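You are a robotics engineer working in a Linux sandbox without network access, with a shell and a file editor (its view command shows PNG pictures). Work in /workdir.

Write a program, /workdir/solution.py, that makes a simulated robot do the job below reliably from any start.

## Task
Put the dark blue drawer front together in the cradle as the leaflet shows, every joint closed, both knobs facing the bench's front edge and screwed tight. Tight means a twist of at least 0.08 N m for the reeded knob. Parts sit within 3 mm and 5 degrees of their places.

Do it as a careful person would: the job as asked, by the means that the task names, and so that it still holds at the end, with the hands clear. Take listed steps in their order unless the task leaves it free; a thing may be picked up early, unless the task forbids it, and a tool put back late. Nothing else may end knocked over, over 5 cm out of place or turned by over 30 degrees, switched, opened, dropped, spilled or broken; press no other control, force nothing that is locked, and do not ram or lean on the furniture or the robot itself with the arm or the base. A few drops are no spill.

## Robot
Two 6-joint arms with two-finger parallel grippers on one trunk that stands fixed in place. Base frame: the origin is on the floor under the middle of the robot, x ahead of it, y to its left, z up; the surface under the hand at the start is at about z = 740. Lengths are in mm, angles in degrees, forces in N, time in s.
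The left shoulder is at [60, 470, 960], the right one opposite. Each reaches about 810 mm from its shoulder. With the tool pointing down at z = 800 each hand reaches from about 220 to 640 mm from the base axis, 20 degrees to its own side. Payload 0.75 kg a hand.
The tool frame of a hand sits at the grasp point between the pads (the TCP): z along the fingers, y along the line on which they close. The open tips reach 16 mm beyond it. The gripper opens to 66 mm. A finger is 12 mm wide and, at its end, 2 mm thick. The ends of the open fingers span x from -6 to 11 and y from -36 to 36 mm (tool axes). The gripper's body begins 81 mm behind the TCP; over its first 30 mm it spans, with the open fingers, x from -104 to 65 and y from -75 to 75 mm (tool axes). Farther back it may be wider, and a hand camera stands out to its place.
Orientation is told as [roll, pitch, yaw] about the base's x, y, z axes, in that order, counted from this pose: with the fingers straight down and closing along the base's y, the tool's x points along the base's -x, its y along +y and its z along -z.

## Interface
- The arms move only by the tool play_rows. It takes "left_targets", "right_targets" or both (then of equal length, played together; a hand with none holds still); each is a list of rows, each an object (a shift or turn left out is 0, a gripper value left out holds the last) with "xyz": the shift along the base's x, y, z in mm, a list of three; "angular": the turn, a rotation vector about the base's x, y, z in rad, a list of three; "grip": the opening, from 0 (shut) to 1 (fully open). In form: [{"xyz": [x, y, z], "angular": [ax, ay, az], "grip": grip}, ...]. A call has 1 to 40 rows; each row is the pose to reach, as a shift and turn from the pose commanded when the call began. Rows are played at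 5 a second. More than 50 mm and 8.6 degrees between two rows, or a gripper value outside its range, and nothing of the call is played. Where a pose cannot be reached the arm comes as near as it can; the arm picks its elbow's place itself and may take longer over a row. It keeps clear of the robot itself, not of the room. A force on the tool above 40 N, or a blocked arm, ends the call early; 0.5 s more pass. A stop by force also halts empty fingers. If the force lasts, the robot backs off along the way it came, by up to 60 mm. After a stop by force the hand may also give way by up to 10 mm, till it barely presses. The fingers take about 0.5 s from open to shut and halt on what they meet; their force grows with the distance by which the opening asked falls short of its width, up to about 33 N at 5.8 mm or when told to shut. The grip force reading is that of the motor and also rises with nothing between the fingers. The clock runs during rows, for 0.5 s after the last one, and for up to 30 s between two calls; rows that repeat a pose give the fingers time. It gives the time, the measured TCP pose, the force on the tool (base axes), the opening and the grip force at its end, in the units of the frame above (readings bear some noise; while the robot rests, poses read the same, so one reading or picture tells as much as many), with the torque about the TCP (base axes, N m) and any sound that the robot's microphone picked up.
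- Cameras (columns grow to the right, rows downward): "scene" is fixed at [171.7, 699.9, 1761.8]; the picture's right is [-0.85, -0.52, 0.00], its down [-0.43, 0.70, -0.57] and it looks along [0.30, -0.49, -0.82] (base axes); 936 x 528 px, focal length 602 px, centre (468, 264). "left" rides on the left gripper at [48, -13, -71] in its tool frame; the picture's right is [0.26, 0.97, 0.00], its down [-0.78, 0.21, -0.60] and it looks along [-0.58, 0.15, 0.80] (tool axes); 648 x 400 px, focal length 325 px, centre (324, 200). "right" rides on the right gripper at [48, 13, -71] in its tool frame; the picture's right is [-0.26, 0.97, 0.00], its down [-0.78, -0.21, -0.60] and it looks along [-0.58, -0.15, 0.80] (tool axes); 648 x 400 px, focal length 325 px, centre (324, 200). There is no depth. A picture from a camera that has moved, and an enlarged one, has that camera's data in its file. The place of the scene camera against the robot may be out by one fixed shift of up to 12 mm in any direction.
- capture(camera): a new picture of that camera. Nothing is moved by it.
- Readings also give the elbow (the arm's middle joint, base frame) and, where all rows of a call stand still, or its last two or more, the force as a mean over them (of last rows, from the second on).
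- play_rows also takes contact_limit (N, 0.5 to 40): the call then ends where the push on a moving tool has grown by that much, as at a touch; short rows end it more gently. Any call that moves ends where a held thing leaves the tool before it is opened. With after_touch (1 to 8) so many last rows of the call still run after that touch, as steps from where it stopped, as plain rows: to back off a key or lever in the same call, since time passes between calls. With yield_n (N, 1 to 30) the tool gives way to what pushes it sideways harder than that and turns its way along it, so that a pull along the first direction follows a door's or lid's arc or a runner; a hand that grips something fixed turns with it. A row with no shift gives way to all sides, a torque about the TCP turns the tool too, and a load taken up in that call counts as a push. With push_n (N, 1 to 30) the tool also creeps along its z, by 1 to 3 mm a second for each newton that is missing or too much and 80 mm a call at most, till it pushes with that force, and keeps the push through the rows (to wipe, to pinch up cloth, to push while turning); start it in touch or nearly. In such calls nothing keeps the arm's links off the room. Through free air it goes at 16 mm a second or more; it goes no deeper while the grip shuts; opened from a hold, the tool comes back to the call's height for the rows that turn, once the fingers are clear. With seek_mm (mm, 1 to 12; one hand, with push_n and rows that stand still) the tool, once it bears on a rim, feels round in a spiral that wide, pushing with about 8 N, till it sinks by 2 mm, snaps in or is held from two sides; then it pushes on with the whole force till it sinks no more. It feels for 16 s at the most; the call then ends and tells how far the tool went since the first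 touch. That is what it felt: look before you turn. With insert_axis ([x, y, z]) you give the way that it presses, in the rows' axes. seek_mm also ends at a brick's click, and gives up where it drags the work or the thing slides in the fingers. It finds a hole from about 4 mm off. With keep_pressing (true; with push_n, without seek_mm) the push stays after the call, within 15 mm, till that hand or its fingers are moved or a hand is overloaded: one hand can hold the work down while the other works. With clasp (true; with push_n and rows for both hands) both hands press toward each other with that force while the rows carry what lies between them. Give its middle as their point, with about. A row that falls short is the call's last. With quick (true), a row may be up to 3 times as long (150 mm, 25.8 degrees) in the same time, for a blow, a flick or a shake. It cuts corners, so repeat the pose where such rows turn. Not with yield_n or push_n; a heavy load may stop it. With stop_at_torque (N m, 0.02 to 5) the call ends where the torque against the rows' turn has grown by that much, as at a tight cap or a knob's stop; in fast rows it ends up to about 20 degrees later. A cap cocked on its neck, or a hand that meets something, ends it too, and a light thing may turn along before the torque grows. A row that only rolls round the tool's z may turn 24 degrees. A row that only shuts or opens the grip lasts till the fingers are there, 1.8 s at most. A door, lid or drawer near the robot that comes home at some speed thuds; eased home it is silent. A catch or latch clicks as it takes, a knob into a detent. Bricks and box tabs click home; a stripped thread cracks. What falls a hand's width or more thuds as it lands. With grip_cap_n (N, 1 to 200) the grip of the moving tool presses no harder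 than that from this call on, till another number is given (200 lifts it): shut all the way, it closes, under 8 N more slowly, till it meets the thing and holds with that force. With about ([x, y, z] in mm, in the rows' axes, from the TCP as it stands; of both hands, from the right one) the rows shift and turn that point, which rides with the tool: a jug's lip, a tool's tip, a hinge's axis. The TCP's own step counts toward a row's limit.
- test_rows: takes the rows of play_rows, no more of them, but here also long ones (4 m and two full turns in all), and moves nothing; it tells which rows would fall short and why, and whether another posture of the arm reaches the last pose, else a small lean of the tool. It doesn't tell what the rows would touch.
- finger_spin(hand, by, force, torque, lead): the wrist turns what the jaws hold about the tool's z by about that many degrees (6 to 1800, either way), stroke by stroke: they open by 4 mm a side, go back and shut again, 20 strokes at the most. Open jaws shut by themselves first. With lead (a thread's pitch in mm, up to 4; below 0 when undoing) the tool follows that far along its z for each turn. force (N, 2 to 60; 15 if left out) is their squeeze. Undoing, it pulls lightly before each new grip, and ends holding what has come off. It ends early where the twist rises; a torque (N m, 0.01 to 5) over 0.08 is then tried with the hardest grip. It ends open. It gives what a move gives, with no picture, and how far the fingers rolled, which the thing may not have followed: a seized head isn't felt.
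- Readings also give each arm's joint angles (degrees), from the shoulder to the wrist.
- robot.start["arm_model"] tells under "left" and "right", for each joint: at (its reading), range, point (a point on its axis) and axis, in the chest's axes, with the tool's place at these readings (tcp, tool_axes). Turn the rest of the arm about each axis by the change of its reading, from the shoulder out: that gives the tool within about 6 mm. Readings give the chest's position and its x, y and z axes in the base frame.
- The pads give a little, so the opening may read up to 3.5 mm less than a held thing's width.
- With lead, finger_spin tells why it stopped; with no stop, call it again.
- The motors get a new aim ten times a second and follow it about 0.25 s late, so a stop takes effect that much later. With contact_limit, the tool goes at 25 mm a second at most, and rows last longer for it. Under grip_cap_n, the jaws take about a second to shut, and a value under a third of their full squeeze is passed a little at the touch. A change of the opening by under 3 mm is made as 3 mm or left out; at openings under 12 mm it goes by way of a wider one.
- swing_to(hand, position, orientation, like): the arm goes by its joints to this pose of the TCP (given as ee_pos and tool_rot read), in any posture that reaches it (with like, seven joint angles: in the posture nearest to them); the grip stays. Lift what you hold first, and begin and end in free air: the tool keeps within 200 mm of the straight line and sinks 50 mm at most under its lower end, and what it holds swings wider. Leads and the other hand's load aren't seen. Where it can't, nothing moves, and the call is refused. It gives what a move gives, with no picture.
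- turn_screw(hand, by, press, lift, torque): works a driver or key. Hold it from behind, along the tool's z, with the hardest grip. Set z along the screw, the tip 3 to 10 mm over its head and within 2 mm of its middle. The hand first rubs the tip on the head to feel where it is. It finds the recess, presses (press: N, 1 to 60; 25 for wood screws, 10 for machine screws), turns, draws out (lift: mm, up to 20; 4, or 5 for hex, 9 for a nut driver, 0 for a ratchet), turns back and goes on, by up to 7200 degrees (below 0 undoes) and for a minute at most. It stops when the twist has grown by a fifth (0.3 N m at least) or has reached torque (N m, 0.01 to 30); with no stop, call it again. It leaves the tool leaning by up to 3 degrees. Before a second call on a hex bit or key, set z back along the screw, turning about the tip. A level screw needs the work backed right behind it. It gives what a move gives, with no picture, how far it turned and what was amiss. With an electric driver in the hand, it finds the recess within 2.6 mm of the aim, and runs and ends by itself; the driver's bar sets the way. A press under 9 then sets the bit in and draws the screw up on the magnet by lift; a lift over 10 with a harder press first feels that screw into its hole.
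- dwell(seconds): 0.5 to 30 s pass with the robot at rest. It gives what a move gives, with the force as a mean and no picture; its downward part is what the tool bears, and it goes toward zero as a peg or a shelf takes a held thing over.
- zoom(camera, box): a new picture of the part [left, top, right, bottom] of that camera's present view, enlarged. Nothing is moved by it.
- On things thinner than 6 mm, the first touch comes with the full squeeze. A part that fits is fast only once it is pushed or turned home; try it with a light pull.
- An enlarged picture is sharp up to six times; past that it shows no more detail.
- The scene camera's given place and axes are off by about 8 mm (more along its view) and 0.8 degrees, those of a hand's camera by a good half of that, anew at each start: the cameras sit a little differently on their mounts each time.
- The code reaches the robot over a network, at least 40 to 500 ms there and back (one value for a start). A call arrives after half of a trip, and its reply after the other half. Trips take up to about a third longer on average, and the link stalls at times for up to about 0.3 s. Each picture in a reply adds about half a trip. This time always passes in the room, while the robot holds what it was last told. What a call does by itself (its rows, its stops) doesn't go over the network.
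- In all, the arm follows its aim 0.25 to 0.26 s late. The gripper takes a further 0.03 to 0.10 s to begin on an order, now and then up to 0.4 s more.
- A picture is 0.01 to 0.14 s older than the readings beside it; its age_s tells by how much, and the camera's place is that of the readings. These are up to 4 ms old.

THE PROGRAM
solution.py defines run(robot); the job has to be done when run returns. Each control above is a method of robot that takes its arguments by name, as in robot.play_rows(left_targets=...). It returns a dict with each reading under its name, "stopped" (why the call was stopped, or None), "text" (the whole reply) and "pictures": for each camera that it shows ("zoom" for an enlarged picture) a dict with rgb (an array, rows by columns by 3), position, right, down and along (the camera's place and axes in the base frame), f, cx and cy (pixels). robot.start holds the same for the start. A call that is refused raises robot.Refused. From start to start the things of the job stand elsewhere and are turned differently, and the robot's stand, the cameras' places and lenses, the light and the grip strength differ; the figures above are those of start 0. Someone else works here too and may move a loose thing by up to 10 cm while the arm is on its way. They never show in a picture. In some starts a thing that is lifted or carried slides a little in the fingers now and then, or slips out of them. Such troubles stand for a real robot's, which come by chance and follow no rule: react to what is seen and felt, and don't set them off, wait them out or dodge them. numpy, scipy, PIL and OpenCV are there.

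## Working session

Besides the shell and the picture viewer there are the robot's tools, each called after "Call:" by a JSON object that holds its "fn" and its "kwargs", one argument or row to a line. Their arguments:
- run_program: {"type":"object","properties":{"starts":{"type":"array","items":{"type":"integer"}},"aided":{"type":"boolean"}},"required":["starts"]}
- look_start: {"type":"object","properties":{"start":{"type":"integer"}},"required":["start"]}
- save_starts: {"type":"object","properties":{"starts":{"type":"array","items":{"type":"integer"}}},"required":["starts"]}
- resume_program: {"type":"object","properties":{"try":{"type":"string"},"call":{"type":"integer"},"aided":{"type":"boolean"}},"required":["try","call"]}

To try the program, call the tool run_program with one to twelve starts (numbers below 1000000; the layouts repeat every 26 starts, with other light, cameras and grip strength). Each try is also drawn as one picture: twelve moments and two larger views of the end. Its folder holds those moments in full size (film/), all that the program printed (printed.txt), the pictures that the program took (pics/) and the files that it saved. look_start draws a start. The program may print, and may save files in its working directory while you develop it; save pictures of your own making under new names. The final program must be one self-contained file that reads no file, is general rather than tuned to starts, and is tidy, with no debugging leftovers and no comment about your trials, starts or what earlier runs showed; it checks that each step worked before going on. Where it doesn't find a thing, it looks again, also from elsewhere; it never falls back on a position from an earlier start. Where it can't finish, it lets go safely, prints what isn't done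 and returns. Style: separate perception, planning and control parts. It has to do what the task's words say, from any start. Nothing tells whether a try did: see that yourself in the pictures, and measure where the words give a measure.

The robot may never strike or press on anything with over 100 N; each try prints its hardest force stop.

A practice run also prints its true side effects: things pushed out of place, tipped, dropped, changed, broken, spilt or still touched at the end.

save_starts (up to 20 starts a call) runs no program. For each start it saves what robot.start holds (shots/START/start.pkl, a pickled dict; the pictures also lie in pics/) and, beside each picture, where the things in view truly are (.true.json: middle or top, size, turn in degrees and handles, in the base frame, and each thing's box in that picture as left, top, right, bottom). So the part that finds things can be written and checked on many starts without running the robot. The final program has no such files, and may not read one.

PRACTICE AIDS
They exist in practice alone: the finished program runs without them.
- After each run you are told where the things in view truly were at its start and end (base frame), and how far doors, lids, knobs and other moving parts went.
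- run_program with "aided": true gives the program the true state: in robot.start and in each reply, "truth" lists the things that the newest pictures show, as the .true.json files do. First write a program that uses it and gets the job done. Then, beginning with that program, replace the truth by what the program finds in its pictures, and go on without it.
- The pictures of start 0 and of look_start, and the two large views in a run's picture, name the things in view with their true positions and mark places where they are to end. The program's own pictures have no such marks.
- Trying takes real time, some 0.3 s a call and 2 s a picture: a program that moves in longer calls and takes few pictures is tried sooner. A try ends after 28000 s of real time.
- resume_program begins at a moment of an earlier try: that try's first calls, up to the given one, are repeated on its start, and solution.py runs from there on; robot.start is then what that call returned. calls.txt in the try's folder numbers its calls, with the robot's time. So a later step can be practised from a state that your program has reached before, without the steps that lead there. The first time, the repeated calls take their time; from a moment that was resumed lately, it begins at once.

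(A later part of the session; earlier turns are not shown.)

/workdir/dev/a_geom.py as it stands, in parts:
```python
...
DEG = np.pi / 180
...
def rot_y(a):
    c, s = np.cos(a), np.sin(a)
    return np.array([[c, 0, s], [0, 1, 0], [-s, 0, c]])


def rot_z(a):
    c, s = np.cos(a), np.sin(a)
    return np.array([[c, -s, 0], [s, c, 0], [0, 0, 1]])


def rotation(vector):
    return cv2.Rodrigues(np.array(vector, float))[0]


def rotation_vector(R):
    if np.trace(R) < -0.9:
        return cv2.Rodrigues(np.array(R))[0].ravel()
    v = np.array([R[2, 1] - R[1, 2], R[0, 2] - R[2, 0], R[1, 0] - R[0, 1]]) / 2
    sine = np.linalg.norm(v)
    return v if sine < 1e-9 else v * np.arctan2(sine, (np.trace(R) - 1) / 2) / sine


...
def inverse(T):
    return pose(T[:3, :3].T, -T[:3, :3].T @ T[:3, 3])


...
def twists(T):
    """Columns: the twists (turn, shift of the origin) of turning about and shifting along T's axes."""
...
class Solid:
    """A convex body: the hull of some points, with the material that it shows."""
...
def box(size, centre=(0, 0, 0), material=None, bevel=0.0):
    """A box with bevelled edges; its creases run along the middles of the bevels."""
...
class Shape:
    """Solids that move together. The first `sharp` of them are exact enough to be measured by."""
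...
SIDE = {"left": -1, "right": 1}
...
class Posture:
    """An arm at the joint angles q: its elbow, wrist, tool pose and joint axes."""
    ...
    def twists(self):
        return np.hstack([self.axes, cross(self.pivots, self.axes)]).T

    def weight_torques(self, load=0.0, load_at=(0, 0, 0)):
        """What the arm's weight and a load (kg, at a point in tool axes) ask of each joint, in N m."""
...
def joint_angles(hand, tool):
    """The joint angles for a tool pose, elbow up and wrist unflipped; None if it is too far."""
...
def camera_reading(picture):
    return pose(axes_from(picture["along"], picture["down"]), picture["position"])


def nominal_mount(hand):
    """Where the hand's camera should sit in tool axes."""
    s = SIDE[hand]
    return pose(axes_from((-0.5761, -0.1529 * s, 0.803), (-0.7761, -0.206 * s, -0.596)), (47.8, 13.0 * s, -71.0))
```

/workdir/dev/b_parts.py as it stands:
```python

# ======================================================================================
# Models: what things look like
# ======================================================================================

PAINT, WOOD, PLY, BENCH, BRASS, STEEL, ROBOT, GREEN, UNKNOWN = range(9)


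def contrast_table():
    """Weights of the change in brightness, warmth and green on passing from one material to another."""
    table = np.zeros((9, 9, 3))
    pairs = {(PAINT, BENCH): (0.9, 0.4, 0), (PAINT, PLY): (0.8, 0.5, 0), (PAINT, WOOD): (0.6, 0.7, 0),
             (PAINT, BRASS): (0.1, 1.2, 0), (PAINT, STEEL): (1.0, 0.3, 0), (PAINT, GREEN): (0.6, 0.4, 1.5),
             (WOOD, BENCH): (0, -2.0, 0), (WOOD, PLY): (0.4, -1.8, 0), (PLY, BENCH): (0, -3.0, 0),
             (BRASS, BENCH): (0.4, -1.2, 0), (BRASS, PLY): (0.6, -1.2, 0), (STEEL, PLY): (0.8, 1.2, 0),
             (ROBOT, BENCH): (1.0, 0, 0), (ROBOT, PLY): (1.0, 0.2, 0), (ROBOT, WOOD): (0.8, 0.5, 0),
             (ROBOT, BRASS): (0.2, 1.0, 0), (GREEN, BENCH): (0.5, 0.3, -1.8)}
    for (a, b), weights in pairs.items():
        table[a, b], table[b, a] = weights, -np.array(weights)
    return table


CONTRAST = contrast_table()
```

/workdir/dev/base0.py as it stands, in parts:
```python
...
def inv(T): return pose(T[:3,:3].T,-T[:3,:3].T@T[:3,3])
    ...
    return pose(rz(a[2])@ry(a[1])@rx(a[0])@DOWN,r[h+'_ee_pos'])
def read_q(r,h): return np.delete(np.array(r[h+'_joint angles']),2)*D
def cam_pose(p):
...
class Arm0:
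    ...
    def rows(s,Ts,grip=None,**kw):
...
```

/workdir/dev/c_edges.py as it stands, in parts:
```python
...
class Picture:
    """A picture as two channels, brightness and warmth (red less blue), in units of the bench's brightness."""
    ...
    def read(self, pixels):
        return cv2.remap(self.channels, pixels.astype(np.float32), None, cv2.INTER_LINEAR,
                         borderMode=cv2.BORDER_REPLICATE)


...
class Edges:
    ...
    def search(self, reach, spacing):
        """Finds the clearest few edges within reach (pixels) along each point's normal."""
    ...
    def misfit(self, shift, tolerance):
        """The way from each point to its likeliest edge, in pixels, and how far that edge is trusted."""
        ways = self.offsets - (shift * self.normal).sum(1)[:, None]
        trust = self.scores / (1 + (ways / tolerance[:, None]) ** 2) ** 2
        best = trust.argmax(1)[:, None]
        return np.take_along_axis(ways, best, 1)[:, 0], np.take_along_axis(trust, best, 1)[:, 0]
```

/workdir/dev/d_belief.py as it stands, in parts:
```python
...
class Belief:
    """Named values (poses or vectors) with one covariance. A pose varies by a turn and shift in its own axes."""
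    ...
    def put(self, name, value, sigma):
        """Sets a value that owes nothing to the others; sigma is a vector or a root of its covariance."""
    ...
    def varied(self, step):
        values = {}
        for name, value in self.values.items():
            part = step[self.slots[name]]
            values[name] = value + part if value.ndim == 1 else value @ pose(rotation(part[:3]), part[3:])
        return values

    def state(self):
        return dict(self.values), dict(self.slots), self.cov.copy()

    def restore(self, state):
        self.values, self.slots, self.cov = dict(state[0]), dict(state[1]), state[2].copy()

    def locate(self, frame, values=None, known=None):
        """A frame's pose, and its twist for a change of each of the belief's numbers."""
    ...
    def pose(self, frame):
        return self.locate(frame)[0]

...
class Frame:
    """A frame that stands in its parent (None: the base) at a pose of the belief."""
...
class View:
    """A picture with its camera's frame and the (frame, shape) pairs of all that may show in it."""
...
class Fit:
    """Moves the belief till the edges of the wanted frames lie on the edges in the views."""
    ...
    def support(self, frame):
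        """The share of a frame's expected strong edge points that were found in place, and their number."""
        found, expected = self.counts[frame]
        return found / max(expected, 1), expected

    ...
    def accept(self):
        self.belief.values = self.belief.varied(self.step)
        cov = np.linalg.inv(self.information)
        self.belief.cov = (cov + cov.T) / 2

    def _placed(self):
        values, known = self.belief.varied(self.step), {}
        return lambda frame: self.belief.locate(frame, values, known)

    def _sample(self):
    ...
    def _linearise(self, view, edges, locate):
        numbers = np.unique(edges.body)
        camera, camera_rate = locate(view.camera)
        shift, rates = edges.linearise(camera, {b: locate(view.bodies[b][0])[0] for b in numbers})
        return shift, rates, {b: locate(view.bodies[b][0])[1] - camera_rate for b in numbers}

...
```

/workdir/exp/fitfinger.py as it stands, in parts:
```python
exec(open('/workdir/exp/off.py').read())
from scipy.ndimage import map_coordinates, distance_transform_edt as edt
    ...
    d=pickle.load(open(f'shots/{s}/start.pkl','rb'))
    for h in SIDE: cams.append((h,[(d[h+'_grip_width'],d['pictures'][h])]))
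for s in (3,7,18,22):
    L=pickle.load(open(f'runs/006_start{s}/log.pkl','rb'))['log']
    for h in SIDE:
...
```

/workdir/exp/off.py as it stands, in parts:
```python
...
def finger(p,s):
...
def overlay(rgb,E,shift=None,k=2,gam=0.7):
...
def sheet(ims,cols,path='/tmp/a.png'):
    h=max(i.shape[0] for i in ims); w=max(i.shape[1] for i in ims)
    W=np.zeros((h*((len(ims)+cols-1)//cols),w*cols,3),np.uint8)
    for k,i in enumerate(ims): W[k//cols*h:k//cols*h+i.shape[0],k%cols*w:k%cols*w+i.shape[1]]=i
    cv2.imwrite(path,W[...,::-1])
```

```bash
cd /workdir; cat > exp/shapes0.py <<'E'
P0=dict(rl=360,rt=20,rh=45,bev=1.2, ul=100,uw=45,ut=20, tl=20,tt=8,tbev=1.3, s_in=12.5,s_out=-15.5, m_w=25,
        pw=130,ph=118,pt=8,pbev=1.0, studr=2.5,
        cl=418,cw=84,ch=12,cbev=1.5, sl=65,sw=20,sz=37,sy=120,sg=10.4,wbev=2.0, et=20,el=58,ez=52,ey=180.5)
def make(p):
    g=type('p',(),p)
    S={}
    S['rail']=[((g.rt,g.rl,g.rh),(0,0,0),PAINT,g.bev)]
    def up(a,b): return [((g.ut,g.uw,g.ul),(0,0,0),PAINT,g.bev),((g.tt,a-b,g.ul+2*g.tl),(0,(a+b)/2,0),WOOD,g.tbev)]
    S['stile']=up(g.s_in,g.s_out); S['muntin']=up(g.m_w/2,-g.m_w/2)
    S['panel']=[((g.pt,g.pw,g.ph),(0,0,0),PAINT,g.pbev)]
    c=[((g.cw,g.cl,g.ch),(0,0,g.ch/2),PLY,g.cbev)]
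    for s in(-1,1):
        c.append(((g.el,g.et,g.ez-g.ch+4),(0,s*(g.ey+g.et/2),(g.ez+g.ch-4)/2),WOOD,g.wbev))
        for t in(-1,1): c.append(((g.sw,g.sl,g.sz-g.ch+4),(t*(g.sg+g.sw/2),s*g.sy,(g.sz+g.ch-4)/2),WOOD,g.wbev))
    S['cradle']=c
    return S
def build(S): return {k:Shape([box(*b) for b in v]) for k,v in S.items()}
class Fix:
    def __init__(s,T,parent=None): s.T,s.parent=T,parent
    def place(s,v,sl,T,J): return T@s.T,J
FP=pickle.load(open('/workdir/exp/finger.pkl','rb'))
FING={s:Shape([Solid(q,ROBOT) for q in finger(FP[0],s)],1) for s in(-1,1)}
BENCHS=Shape([box((700,1700,30),(635,0,725),BENCH),box((15,1700,30),(277.5,0,725),GREEN)],0)
def load(run,n):
    f=glob.glob(f'/workdir/runs/{run}/pics/{n:03d}_*.png')[0]
    d=json.load(open(f[:-3]+'json')); d['rgb']=cv2.imread(f)[...,::-1].copy(); d['name']=f.split('_')[-1][:-4]
    return d
E
cat > exp/fitshape.py <<'E'
exec(open('/workdir/exp/off.py').read()); exec(open('/workdir/exp/shapes0.py').read())
run='005_start0'
groups={7:[],9:[],11:[12,14,15],19:[20,21,22,23],27:[28,29],31:[33,34],36:[37,38],41:[42],47:[],49:[],52:[53],55:[56,57]}
SH=build(make(P0))
B=Belief(); 
flat=lambda yaw: rot_z(yaw*DEG)@np.array([[0,1,0],[0,0,1],[1,0,0.]])   # X up, Y along x, Z along y
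def planar(name,T,s=(1.0,1.0,0.7),tilt=0.0):
    R=T[:3,:3]; root=np.zeros((6,6)); root[:3,:3]=R.T@np.diag([tilt*DEG+1e-4,tilt*DEG+1e-4,s[2]*DEG]); root[3:,3:]=R.T@np.diag([s[0],s[1],0.02+tilt]); B.put(name,T,root); return Frame(name)
obj=[(planar('r1',pose(rot_z(2*DEG),(394,100,762.5)),(.3,.3,.3)),'rail'),
 (planar('r2',pose(rot_z(2*DEG)@rot_y(-90*DEG),(310,102,750)),(.3,.3,.3)),'rail'),
 (planar('s1',pose(flat(2),(320,384,750)),(.3,.3,.3)),'stile'),(planar('s2',pose(flat(1),(496,386,750)),(.3,.3,.3)),'stile'),
 (planar('m',pose(flat(5),(412,423,750)),(.3,.3,.3)),'muntin'),
 (planar('p2',pose(flat(55),(391,-352,744)),(.3,.3,.3)),'panel'),
 (planar('p1',pose(rot_y(6*DEG)@flat(87),(569,-10,750)),(1,1,.5),1.0),'panel'),
 (planar('c',pose(None,(480,100,740)),(8,8,2)),'cradle')]
V={};ims=[]
for n,zs in groups.items():
    d=load(run,n); h=d['name']; m=FP[1][h=='right']
    M=nominal_mount(h)@pose(rotation(m[:3]*DEG),m[3:])
    tool=camera_reading(d)@inverse(nominal_mount(h))
    B.put(f'e{n}',np.eye(4),np.array([2.5*DEG]*3+[3,3,3])); 
    t=Fix(pose(None,(0,0,200)),Frame(f'e{n}',Fix(tool@pose(None,(0,0,-200))))); cam=Fix(M,t)
    bodies=[(f,SH[k]) for f,k in obj]+[(Fix(pose(None,(0,s*33,0)),t),FING[s]) for s in(-1,1)]+[(None,BENCHS)]
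    pic=Picture(d); V[n]=[View(pic,cam,bodies)]+[View(Picture(load(run,z),pic.balance),cam,bodies) for z in zs]
    V[n][0].rgb=d['rgb']
    for v,z in zip(V[n][1:],zs): v.rgb=load(run,z)['rgb']
    W=[f for f,k in obj]
    t0=time.time(); st=B.state()
    F=Fit(B,V[n][:1],W[:-1] if n==7 else W).run(); B.values=B.varied(F.step)
    F=Fit(B,V[n][:1],W).run(); F.accept()
    e=B.values[f'e{n}']
    print(n,round(time.time()-t0,2),rotation_vector(e[:3,:3])/DEG,e[:3,3],[round(F.support(f)[0],2) for f in W],B.values['c'][:3,3])
    ims.append(overlay(d['rgb'],F.edges,k=1))
sheet(ims,3)
pickle.dump(B.values,open('/tmp/vals.pkl','wb'))
E
python exp/fitshape.py
```

```text
7 0.21 [1.   0.53 2.69] [ 2.25 -0.69  0.75] [np.float64(1.0), np.float64(1.0), np.float64(1.0), np.float64(1.0), np.float64(1.0), np.float64(0.0), np.float64(0.93), np.float64(0.7)] [473.38  96.15 740.  ]
9 0.26 [0.8  1.34 2.64] [ 2.6   2.62 -0.8 ] [np.float64(1.0), np.float64(1.0), np.float64(1.0), np.float64(1.0), np.float64(1.0), np.float64(0.0), np.float64(0.97), np.float64(0.54)] [473.27  96.33 740.  ]
11 0.22 [-0.22  0.95  3.74] [ 0.51  3.75 -1.06] [np.float64(1.0), np.float64(0.0), np.float64(0.98), np.float64(1.0), np.float64(1.0), np.float64(0.0), np.float64(0.0), np.float64(0.2)] [473.25  96.12 740.  ]
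19 0.3 [-0.87 -1.6   3.12] [1.15 3.49 2.04] [np.float64(0.95), np.float64(1.0), np.float64(0.97), np.float64(1.0), np.float64(0.98), np.float64(0.0), np.float64(0.73), np.float64(0.27)] [472.92  96.   740.  ]
27 0.3 [0.07 1.44 3.23] [-0.53  3.91 -1.92] [np.float64(0.56), np.float64(1.0), np.float64(0.97), np.float64(0.98), np.float64(1.0), np.float64(0.0), np.float64(0.0), np.float64(0.37)] [472.79  96.07 740.  ]
31 0.34 [0.45 1.75 3.6 ] [-0.9   7.68 -2.35] [np.float64(0.92), np.float64(0.98), np.float64(0.0), np.float64(0.0), np.float64(0.0), np.float64(0.0), np.float64(0.94), np.float64(0.34)] [472.39  96.16 740.  ]
36 0.25 [-1.19  2.02  3.09] [ 1.98  6.18 -3.35] [np.float64(1.0), np.float64(1.0), np.float64(0.0), np.float64(0.0), np.float64(1.0), np.float64(0.0), np.float64(0.63), np.float64(0.26)] [472.42  96.25 740.  ]
41 0.26 [3.16 0.16 2.85] [ 0.28 10.78  3.9 ] [np.float64(0.76), np.float64(0.91), np.float64(1.0), np.float64(0.0), np.float64(0.93), np.float64(0.0), np.float64(0.0), np.float64(0.63)] [472.53  96.24 739.99]
47 0.18 [-1.53  0.59 -3.78] [ 3.   -4.97 -0.17] [np.float64(0.94), np.float64(1.0), np.float64(0.0), np.float64(0.0), np.float64(0.0), np.float64(1.0), np.float64(1.0), np.float64(0.49)] [472.53  96.25 739.99]
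49 0.22 [-0.74  1.53 -2.93] [-1.07 -1.05 -1.51] [np.float64(1.0), np.float64(1.0), np.float64(0.0), np.float64(0.0), np.float64(0.0), np.float64(1.0), np.float64(0.97), np.float64(0.67)] [472.5   96.16 739.99]
52 0.07 [-0.03  1.44 -4.38] [-0.36 -4.02 -0.45] [np.float64(0.0), np.float64(0.0), np.float64(0.0), np.float64(0.0), np.float64(0.0), np.float64(1.0), np.float64(0.0), np.float64(0.0)] [472.51  96.16 739.99]
55 0.07 [ 2.63  0.92 -3.11] [-6.06  2.33 -4.76] [np.float64(0.0), np.float64(0.0), np.float64(0.0), np.float64(0.0), np.float64(0.0), np.float64(1.0), np.float64(0.0), np.float64(0.0)] [472.51  96.15 739.99]
```

View /tmp/a.png

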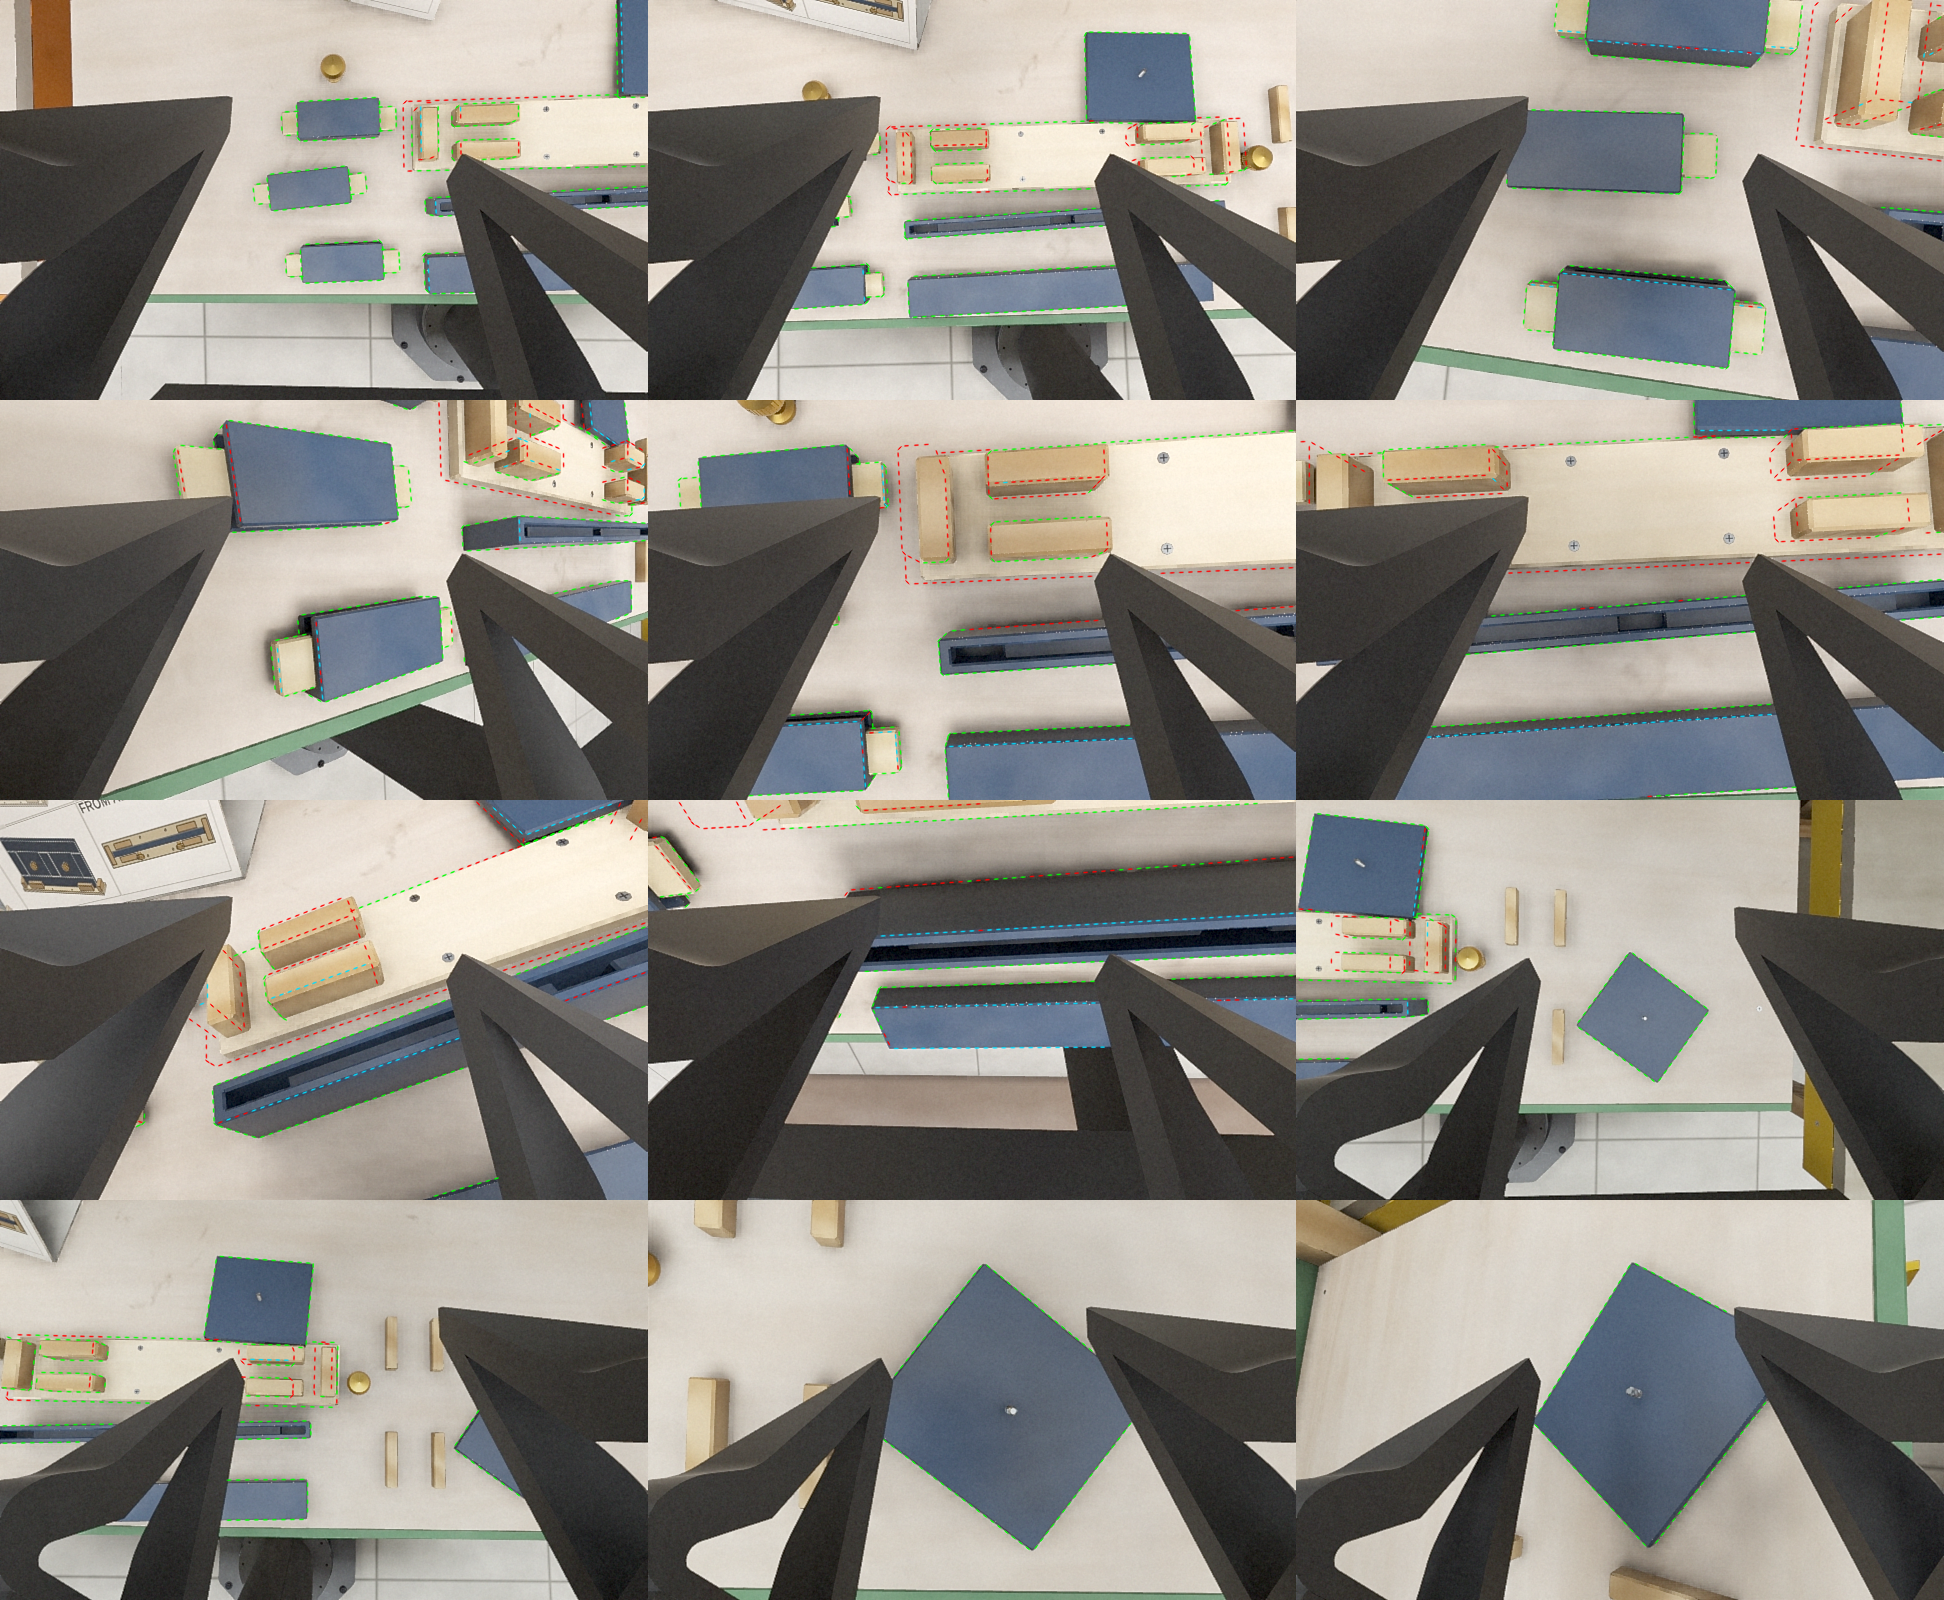

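```bash
cd /workdir; cat > exp/shapefit.py <<'E'
def point_rates(p,kind,local,names):
    S0=make(p)[kind]; out=np.zeros((len(local),3,len(names)))
    dist=np.array([np.abs(np.max(np.abs(local-c)-np.array(s)/2,axis=1)+b*0.25) for s,c,m,b in S0]); own=dist.argmin(0)
    for k,nm in enumerate(names):
        q=dict(p); q[nm]+=1; S1=make(q)[kind]
        for i,((s0,c0,_,b0),(s1,c1,_,b1)) in enumerate(zip(S0,S1)):
            o=own==i; x=local[o]-c0; h0=np.array(s0)/2; dh=np.array(s1)/2-h0
            near=np.abs(x)>h0-b0-1e-3
            out[o,:,k]=np.array(c1)-c0+np.where(near,np.sign(x)*(dh-(b1-b0)*(h0-np.abs(x))/b0),x/h0*dh)
    return out
def shape_step(B,views,kinds,p,names,sig,reach,tol,p0,spacing=6):
    SH=build(make(p))
    for v in views: v.bodies=[(f,SH[kinds[f]] if f in kinds else s) for f,s in v.bodies]
    F=Fit(B,views,list(kinds),spacing); F.step=B.step; F._sample(); locate=F._placed(); n=len(F.step); m=len(names)
    H=np.zeros((n+m,n+m)); H[:n,:n]=F.prior; H[n:,n:]=np.diag(1/np.array(sig)**2); g=np.r_[-F.prior@F.step,np.array([p0[k]-p[k] for k in names])/np.array(sig)**2]
    allw=[]
    for v,e in zip(F.seen,F.edges):
        z=v.picture.f/330
        e.search(int(reach*z**0.7),spacing); shift,rates,rel=F._linearise(v,e,locate); rows=np.einsum('nc,nck->nk',e.normal,rates)
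        noise=np.hypot(0.4,e.blur*e.picture.f/e.depth); ways,trust=e.misfit(shift,np.hypot(tol*z**0.7,2*noise)); w=trust/noise**2
        allw+=list((ways*e.depth/e.picture.f)[(trust>0.1)&e.firm])
        for b,J in rel.items():
            o=e.body==b; f=v.bodies[b][0]; R=locate(f)[0][:3,:3]
            A=np.c_[rows[o]@J,np.einsum('nc,nck->nk',rows[o][:,3:]@R,point_rates(p,kinds[f],e.local[o],names))]
            ww=w[o]*min(1,60/o.sum()); H+=(A.T*ww)@A; g+=(A.T*ww)@ways[o]
    C=np.linalg.inv(H); d=C@g; B.step=B.step+d[:n]
    for k,x in zip(names,d[n:]): p[k]=round(float(p[k]+x),3)
    return F,np.sqrt(np.diag(C))[n:],np.median(np.abs(allw))
E
cat >> exp/fitshape.py <<'E'
exec(open('/workdir/exp/shapefit.py').read())
for n in groups: B.put(f'e{n}',B.values[f'e{n}'],np.array([1*DEG]*3+[5,5,5]))
for f,k in obj: planar(f.name,B.values[f.name],(2,2,1),1.0 if f.name=='p1' else 0)
B.values['c'][:3,3]=(472,92,740)
P0.update(cl=412,cw=80,ez=42,sy=122,sl=70,sw=18,sz=42)
B.step=np.zeros(len(B.cov)); p=dict(P0)
names=[k for k in p if k not in('rl','rt','rh','ut','uw','pw','ph')]; sig=[0.3 if 'bev' in k else 4 for k in names]
for it,(reach,tol) in enumerate([(14,8),(12,6),(10,5),(8,4),(6,3),(5,2),(4,1.5),(4,1),(3,.8),(3,.7),(3,.6),(3,.6)]):
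    views=[v for n in V for v in (V[n] if it>3 else V[n][:1])]
    F,sd,med=shape_step(B,views,dict(obj),p,names,sig,reach,tol,P0)
    print(it,med,flush=True)
print({k:(p[k],round(float(s),2)) for k,s in zip(names,sd)})
vals=B.varied(B.step); print(vals['c'])
sheet([overlay(v.rgb,[e],k=1) for v,e in zip(F.seen,F.edges) if v.picture.f<400][:9],3)
sheet([overlay(v.rgb,[e],k=1) for v,e in zip(F.seen,F.edges) if v.picture.f>400][:12],3,'/tmp/b.png')
E
python exp/fitshape.py | tail -18
```

```text
55 0.07 [ 2.63  0.92 -3.11] [-6.06  2.33 -4.76] [np.float64(0.0), np.float64(0.0), np.float64(0.0), np.float64(0.0), np.float64(0.0), np.float64(1.0), np.float64(0.0), np.float64(0.0)] [472.51  96.15 739.99]
0 0.3095449462090005
1 0.2413691899653159
2 0.19407020265600036
3 0.17390117361351126
4 0.18525375435639818
5 0.1365035606916233
6 0.12539394039719748
7 0.11935712960740859
8 0.11453756830396136
9 0.10903289221028634
10 0.10763347008317162
11 0.10700205259788458
{'bev': (1.151, 0.04), 'ul': (100.553, 0.07), 'tl': (20.222, 0.04), 'tt': (7.359, 0.12), 'tbev': (1.17, 0.06), 's_in': (12.827, 0.04), 's_out': (-15.653, 0.04), 'm_w': (25.178, 0.06), 'pt': (7.812, 0.2), 'pbev': (1.16, 0.16), 'studr': (2.5, 4.0), 'cl': (410.462, 0.29), 'cw': (80.174, 0.12), 'ch': (12.231, 0.19), 'cbev': (2.332, 0.16), 'sl': (69.904, 0.08), 'sw': (19.902, 0.07), 'sz': (33.792, 0.11), 'sy': (124.942, 0.09), 'sg': (10.531, 0.04), 'wbev': (1.719, 0.08), 'et': (19.148, 0.1), 'el': (60.855, 0.12), 'ez': (33.772, 0.12), 'ey': (180.841, 0.11)}
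[[  1.    -0.    -0.   472.18]
 [  0.     1.     0.    90.1 ]
 [  0.    -0.     1.   740.  ]
 [  0.     0.     0.     1.  ]]
```

View /tmp/b.png

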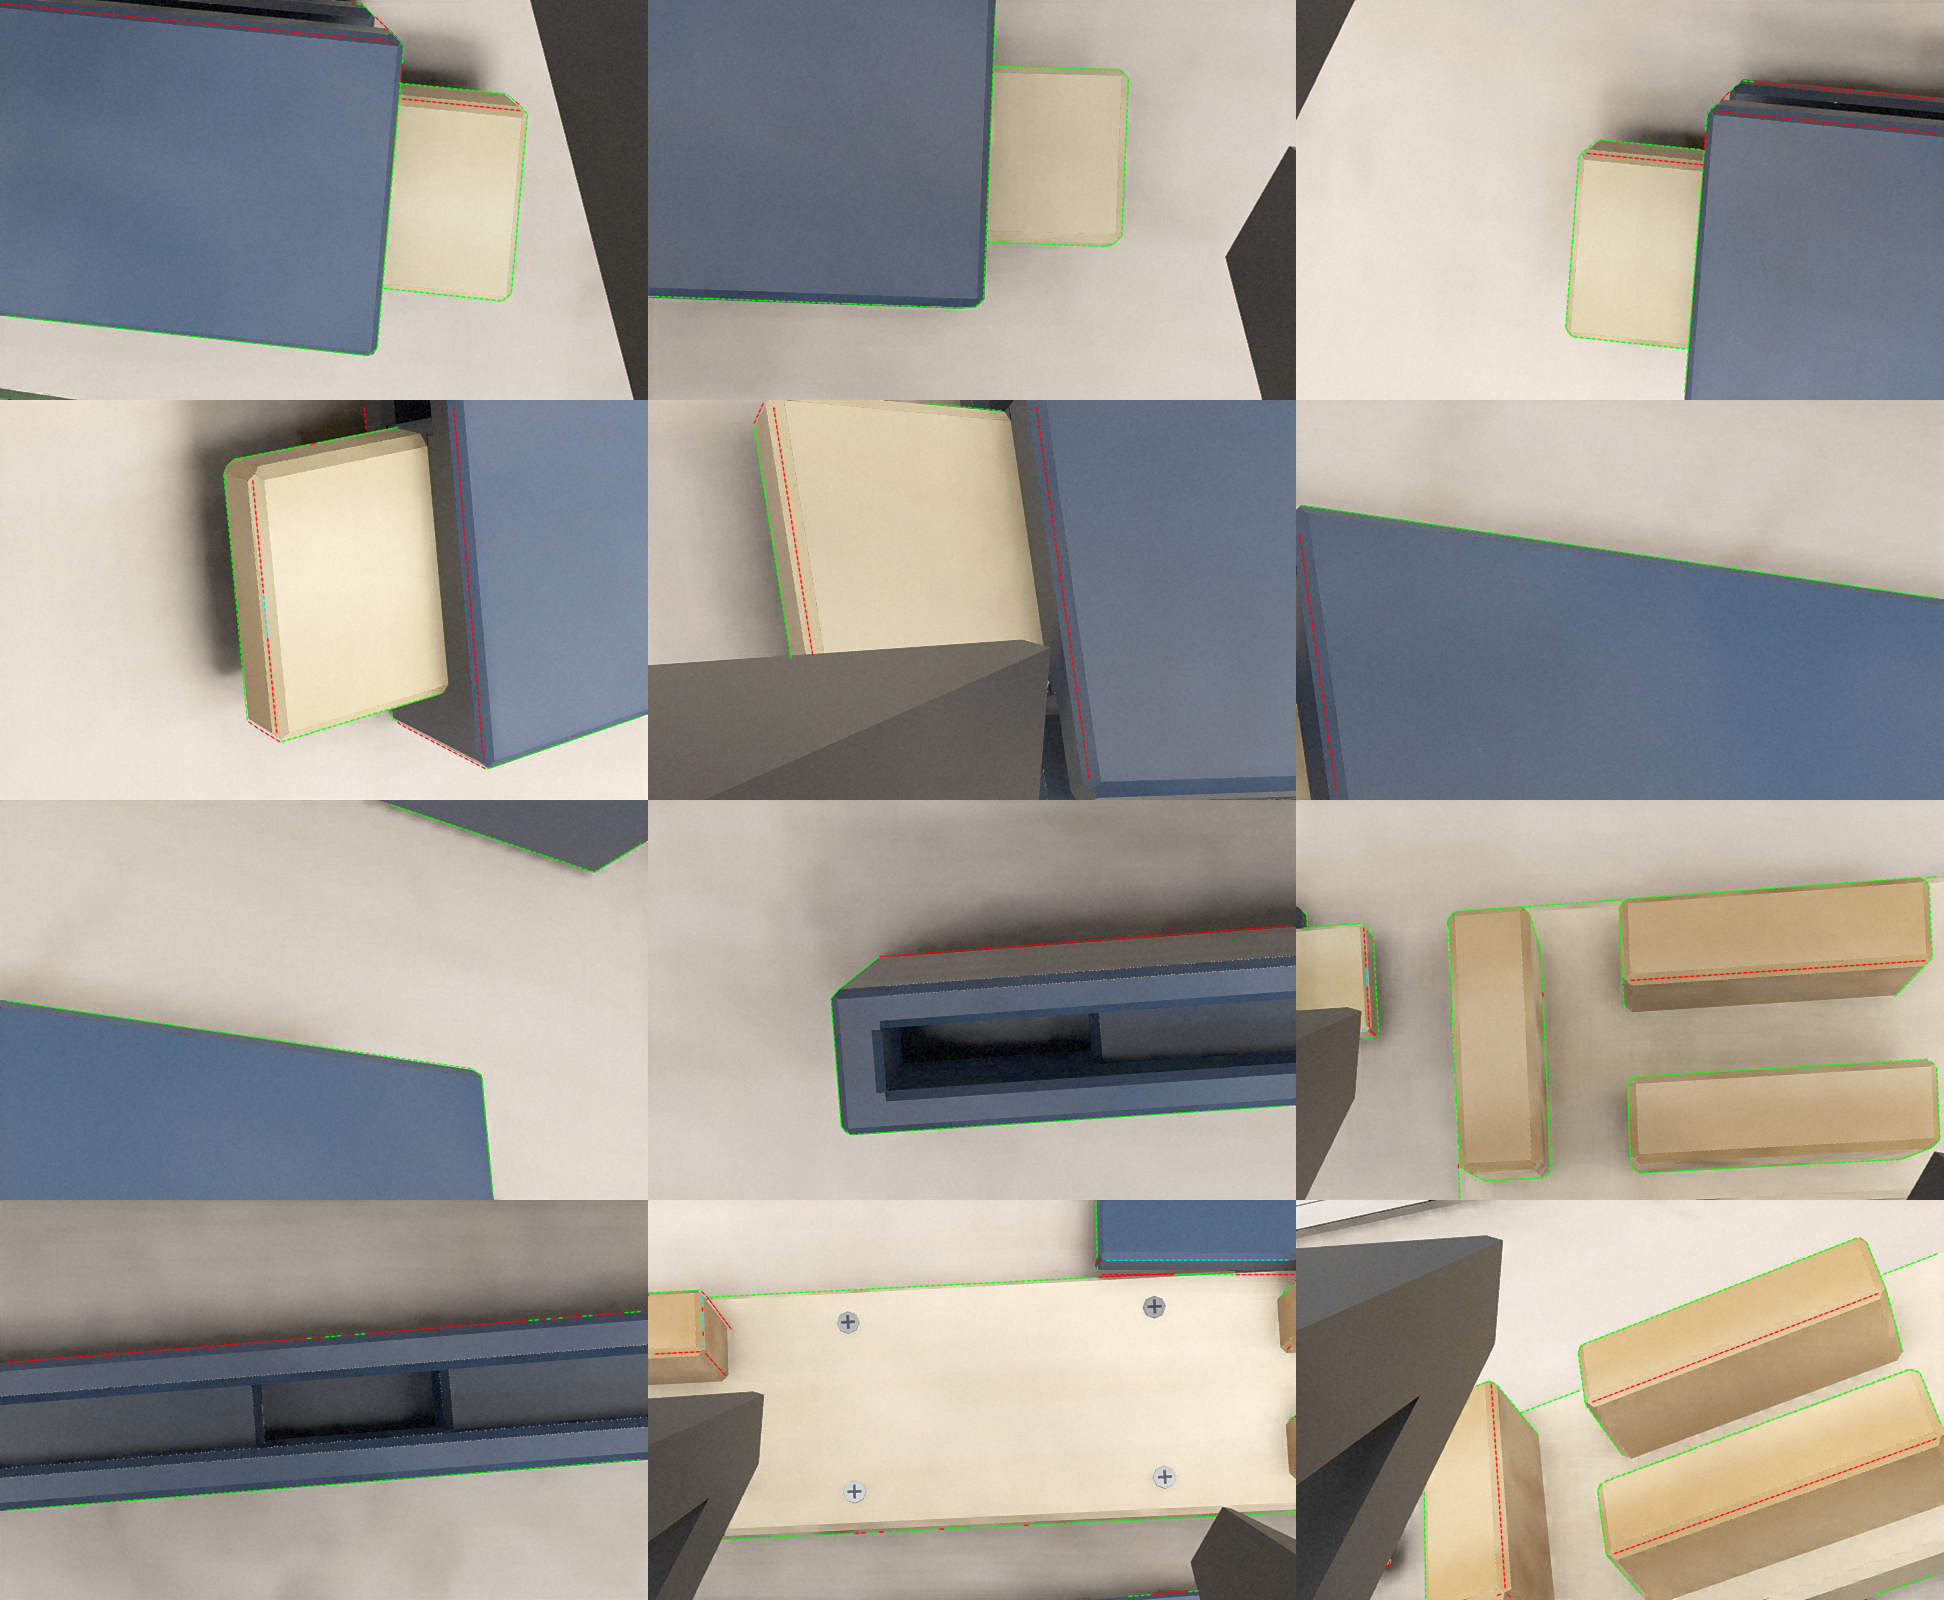

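```bash
cd /workdir; sed -i 's/cl=418,cw=84,ch=12,cbev=1.5, sl=65,sw=20,sz=37,sy=120,sg=10.4,wbev=2.0, et=20,el=58,ez=52,ey=180.5/cl=410,cw=80,ch=12,cbev=1.8, sl=70,sw=20,sz=34,sy=125,sg=10.5,wbev=1.8, et=19.6,el=60.5,ez=34,ey=180.6/' exp/shapes0.py
cat > exp/hid.py <<'E'
exec(open('/workdir/exp/off.py').read()); exec(open('/workdir/exp/shapes0.py').read())
SH=build(make(P0))
flat=lambda yaw: rot_z(yaw*DEG)@np.array([[0,1,0],[0,0,1],[1,0,0.]])
def planar(name,T,s=(1.0,1.0,0.7),tilt=0.0):
    R=T[:3,:3]; root=np.zeros((6,6)); root[:3,:3]=R.T@np.diag([tilt*DEG+1e-4,tilt*DEG+1e-4,s[2]*DEG]); root[3:,3:]=R.T@np.diag([s[0],s[1],0.02+tilt]); B.put(name,T,root); return Frame(name)
class JF:
    parent=None
    def __init__(s,h,q,n): s.h,s.q,s.n=h,q,n
    def place(s,v,sl,T,J):
        P=Posture(s.h,s.q+v['o'+s.h]+v[s.n]); J=J.copy(); tw=P.twists(); J[:,sl['o'+s.h]]+=tw; J[:,sl[s.n]]+=tw; return P.tool,J
out={}
for s in map(int,sys.argv[1:]):
    L=pickle.load(open(f'runs/006_start{s}/log.pkl','rb'))['log']
    th={}
    for f in glob.glob(f'shots/{s}/pics/*.true.json'):
        for t in json.load(open(f))['things']: th[(t['name'],tuple(t['centre']))]=t
    B=Belief(); obj=[]
    for k,t in enumerate(th.values()):
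        c=np.array(t['centre']); y=t['yaw']; nm=t['name'].split()[-1]; sg=(.3,.3,.3)
        if nm=='rail': obj.append((planar(f'b{k}',pose(rot_z((y+90)*DEG)@rot_y(-t['tilt']*DEG),(*c[:2],762.5 if t['tilt']==0 else 750)),sg),'rail'))
        if nm in('stile','muntin'): obj.append((planar(f'b{k}',pose(flat(y),c),sg),nm))
        if nm=='panel' and t['tilt']==0: obj.append((planar(f'b{k}',pose(flat(y),c-(0,0,6)),sg),nm))
    ims=[]; cr=None
    for h in SIDE:
        B.put('o'+h,np.zeros(6),np.array([.7,1,1,1.5,1.5,3])*DEG)
        m=FP[1][2*s+(h=='right')]; B.put('m'+h,nominal_mount(h)@pose(rotation(m[:3]*DEG),m[3:]),np.array([.15*DEG]*3+[.3]*3))
    V=[]
    for k,e in enumerate(L[:15]):
        for h in SIDE:
            q=joint_angles(h,camera_reading(e['pics'][h])@inverse(nominal_mount(h))); q0=np.delete(e['r'][h+'_joint angles'],2)*DEG
            t=JF(h,q0,f'r{h}{k}'); w=e['r'][h+'_grip_width']
            V.append((k,h,t,View(Picture(e['pics'][h]),Frame('m'+h,t),[(Fix(pose(None,(0,sg*w/2,0)),t),FING[sg]) for sg in(-1,1)]+[(None,BENCHS)])))
    def fit(k,h,t,v,cradle):
        v.bodies=v.bodies[:3]+[(f,SH[n]) for f,n in obj]
        W=[f for f,n in obj]
        F=Fit(B,[v],W).run(); return F,W
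    for n,(k,h,t,v) in enumerate(V):
        B.put(t.n,np.zeros(6),np.array([.3,.4,.4,.6,.6,.6])*DEG)
        F,W=fit(k,h,t,v,0); c=sum(F.counts.values()); 
        if c[0]>0.75*c[1]: F.accept()
        else: print('bad',k,h,c)
        if n==5:
            best=None; r=[B.values[f.name][:3,3] for f,nm in obj if nm=='rail'][0]
            for x in range(470,560,12):
              for y in range(-60,61,15):
                st=B.state(); f=planar('c',pose(None,(x,r[1]+y,740)),(6,7,.5)); vs=[u[3] for u in V[:6]]
                vs=[View(u.picture,u.camera,u.bodies+[(f,SH['cradle'])]) for u in vs[2:4]]
                F=Fit(B,vs,[f],14).run(); sc=F.support(f)[0]
                if best is None or sc>best[0]: best=(sc,B.varied(F.step)['c'])
                B.restore(st)
              if best[0]>0.85: break
            print('cradle',best[0],best[1][:3,3]); obj.append((planar('c',best[1],(3,3,.7)),'cradle'))
    for k,h,t,v in V: v.bodies=v.bodies[:3]+[(f,SH[n]) for f,n in obj]
    # final joint fit with a loose prior on the residuals
    for k,h,t,v in V: B.put(t.n,B.values[t.n],np.array([1,1,1,1,1,1])*DEG)
    for h in SIDE: B.put('o'+h,B.values['o'+h],np.full(6,1e-5)); B.put('m'+h,B.values['m'+h],np.array([.15*DEG]*3+[.3]*3))
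    for f,n in obj: planar(f.name,B.values[f.name],(.3,.3,.3) if n!='cradle' else (3,3,1))
    F=Fit(B,[u[3] for u in V],[f for f,n in obj]).run(False); F.accept()
    print(s,'cradle',B.values['c'][:3,3],rotation_vector(B.values['c'][:3,:3])/DEG,[round(float(F.support(f)[0]),2) for f,n in obj])
    for h in SIDE:
        for k,hh,t,v in V:
            if hh==h:
                sl=B.slots[t.n]; d=B.values['o'+h]+B.values[t.n]; P=Posture(h,t.q)
                print(h[0],'%2d'%k,'q',(t.q/DEG).round().astype(int),'dq',d/DEG,'sd',np.sqrt(np.diag(B.cov[sl,sl]))/DEG,'tau',P.weight_torques()[1:])
                out[s,h,k]=(t.q,d,B.cov[sl,sl],L[k]['cmd'],L[k]['r'])
    sheet([overlay(L[k]['pics'][h]['rgb'],[e for u,e in zip(F.seen,F.edges) if u is v],k=1) for k,h,t,v in V[:12]],3)
    pickle.dump(out,open(f'/tmp/hid{s}.pkl','wb')); out={}
E
time python exp/hid.py 3
```

```text
bad 0 right [56. 77.]
cradle 0.8682170542635659 [472.79  89.51 740.  ]
bad 5 left [184. 249.]
3 cradle [472.45  89.56 740.03] [-0.   -0.   -0.01] [0.82, 0.99, 0.97, 0.96, 0.97, 0.91, 0.87]
l  0 q [30  2 99  0 79 30] dq [ 0.42  0.42 -0.87  0.    0.68  1.06] sd [0.17 0.19 0.23 0.17 0.2  0.25] tau [4.69 3.42 0.03 0.06 0.  ]
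l  1 q [38  8 93 10 88 -2] dq [-0.01  0.07 -0.72  0.36  0.72  0.47] sd [0.13 0.19 0.29 0.14 0.26 0.2 ] tau [ 5.22  3.34 -0.1  -0.03  0.01]
l  2 q [ 24  12 100  40  66  34] dq [ 0.12 -0.02 -0.28  0.21  0.3   0.53] sd [0.11 0.16 0.25 0.17 0.23 0.24] tau [ 5.49  3.27 -0.28  0.    0.03]
l  3 q [ 12  24 101  46  75 -18] dq [ 0.01 -0.04 -0.13  0.1   0.26  0.4 ] sd [0.06 0.14 0.21 0.12 0.19 0.21] tau [ 6.03  2.74 -0.34 -0.21  0.04]
l  4 q [  2  26 105  61  77  22] dq [ 0.01  0.47 -0.73 -0.05  0.61  0.94] sd [0.09 0.14 0.17 0.16 0.15 0.26] tau [ 5.99  2.51 -0.36 -0.3   0.02]
l  5 q [ 20  20 111  74  42  79] dq [-0.09  0.45 -0.84  0.06  0.87  0.75] sd [0.07 0.1  0.16 0.29 0.15 0.33] tau [ 5.75  2.79 -0.26 -0.16 -0.01]
l  6 q [ 17   4 112  55  66  52] dq [-0.6   0.37  0.09  0.72  0.93 -0.64] sd [0.28 0.22 0.37 0.31 0.27 0.57] tau [ 4.67  3.17 -0.36 -0.09  0.02]
l  7 q [  4  -1 136  94  46  48] dq [-0.21  0.16 -0.33  0.32  0.42  0.39] sd [0.09 0.12 0.16 0.29 0.15 0.35] tau [ 3.75  2.74 -0.28 -0.3   0.  ]
l  8 q [ -6  -8 135  71  64  45] dq [-0.16  0.08 -0.41 -0.13  0.49  0.45] sd [0.15 0.2  0.23 0.19 0.21 0.31] tau [ 3.15  2.83 -0.37 -0.23  0.01]
l  9 q [ 22  19 101  23  48 123] dq [-0.07  0.7  -0.98  0.21  0.7   0.41] sd [0.08 0.1  0.15 0.19 0.18 0.2 ] tau [ 5.94  3.05 -0.12  0.06 -0.  ]
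l 10 q [ 17  20 112  54  35 130] dq [-0.06  0.48 -0.81  0.13  0.8   0.49] sd [0.06 0.09 0.13 0.25 0.17 0.28] tau [ 5.67  2.76 -0.2  -0.04 -0.02]
l 11 q [ 16   8  99  24  51 169] dq [-0.27  0.45 -0.75  0.45  0.7   0.15] sd [0.08 0.17 0.24 0.19 0.23 0.23] tau [ 5.34  3.46 -0.18  0.14 -0.02]
l 12 q [ 13 -26 146  81  20 102] dq [-0.23 -0.07 -0.26  0.47  0.74 -0.02] sd [0.16 0.17 0.19 0.57 0.23 0.59] tau [ 1.93  3.36 -0.18 -0.04 -0.01]
l 13 q [ 17   0 122  62  47  58] dq [ 0.92 -0.78  0.92  0.45 -1.06 -0.49] sd [0.21 0.18 0.28 0.39 0.27 0.52] tau [ 4.25  3.11 -0.28 -0.05  0.02]
l 14 q [ 34  -2 113   7  40 124] dq [ 0.14 -0.05 -0.46  0.33  0.35  0.46] sd [0.11 0.14 0.18 0.25 0.21 0.27] tau [4.34 3.47 0.   0.26 0.02]
r  0 q [43 17 79  0 84 43] dq [ 0.22  0.02  0.04 -1.79  0.29  0.34] sd [0.2  0.23 0.36 0.22 0.29 0.29] tau [ 6.14  3.43  0.04  0.03 -0.  ]
r  1 q [ 42  29  62   3  99 -26] dq [ 0.71  0.21 -0.31 -2.31  0.49  0.94] sd [0.1  0.18 0.29 0.14 0.23 0.16] tau [ 7.06  3.37 -0.05 -0.05  0.01]
r  2 q [ 25  30  74  39 100  28] dq [ 0.71  0.26 -0.14 -2.    0.49  1.4 ] sd [0.07 0.21 0.29 0.13 0.23 0.17] tau [ 6.89  3.16 -0.34 -0.18  0.02]
r  3 q [ 45  18  74   5  95 -15] dq [ 0.67  0.51 -0.89 -2.36  0.9   0.79] sd [0.12 0.16 0.26 0.15 0.22 0.17] tau [ 6.2   3.4  -0.07 -0.02  0.01]
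r  4 q [48 49 55 -6 99 28] dq [ 0.9   0.96 -1.56 -2.47  1.26  1.51] sd [0.08 0.15 0.28 0.15 0.22 0.17] tau [ 8.08  3.15  0.08 -0.18 -0.02]
r  5 q [ 23  33  75  34 100 -33] dq [ 1.02 -0.04 -0.09 -2.1   0.23  1.04] sd [0.1  0.19 0.23 0.14 0.21 0.18] tau [ 7.04  3.07 -0.34 -0.22  0.04]
r  6 q [ 34  40  47  30 106  15] dq [ 0.7   0.44 -0.5  -2.07  0.54  1.02] sd [0.07 0.18 0.31 0.13 0.21 0.15] tau [ 7.8   3.34 -0.27 -0.06  0.03]
r  7 q [33 40 69 49 85 28] dq [ 0.82  0.34 -0.49 -2.15  0.4   1.21] sd [0.05 0.14 0.22 0.13 0.18 0.15] tau [ 7.67  3.2  -0.39 -0.13  0.03]
r  8 q [40 18 80 35 67 86] dq [ 0.86  0.53 -0.74 -2.47  0.49  1.54] sd [0.14 0.21 0.31 0.19 0.27 0.21] tau [ 6.35  3.55 -0.26  0.11  0.01]
r  9 q [21 27 82 46 89 30] dq [ 0.87  0.09  0.01 -2.21  0.2   0.99] sd [0.08 0.18 0.23 0.13 0.2  0.15] tau [ 6.69  3.13 -0.37 -0.16  0.03]
r 10 q [ 23   3 120  81  52  45] dq [ 0.77  0.32 -0.47 -2.15  0.19  1.52] sd [0.11 0.16 0.21 0.24 0.2  0.31] tau [ 4.55  3.12 -0.35 -0.19  0.02]
r 11 q [ 35  24  76  33  64 116] dq [ 0.76  1.1  -1.74 -2.84  1.09  1.7 ] sd [0.09 0.18 0.28 0.17 0.24 0.19] tau [ 6.83  3.51 -0.25  0.1  -0.  ]
r 12 q [ 29  19 120  98  20  96] dq [ 0.87  0.12 -0.22 -1.74 -0.14  1.06] sd [0.07 0.08 0.1  0.48 0.15 0.48] tau [ 5.47  2.63 -0.14 -0.2  -0.02]
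r 13 q [ 38  29  83   3  46 161] dq [ 0.81  0.84 -1.32 -2.38  1.    1.22] sd [0.07 0.12 0.22 0.22 0.24 0.25] tau [ 7.03  3.33 -0.01  0.17  0.  ]
r 14 q [32 43 56 31 90 91] dq [ 0.78  0.94 -1.68 -2.06  1.16  1.45] sd [0.06 0.16 0.27 0.12 0.22 0.16] tau [ 7.91  3.28 -0.25 -0.1  -0.01]
real	0m4.105s
user	0m3.510s
sys	0m0.309s
```

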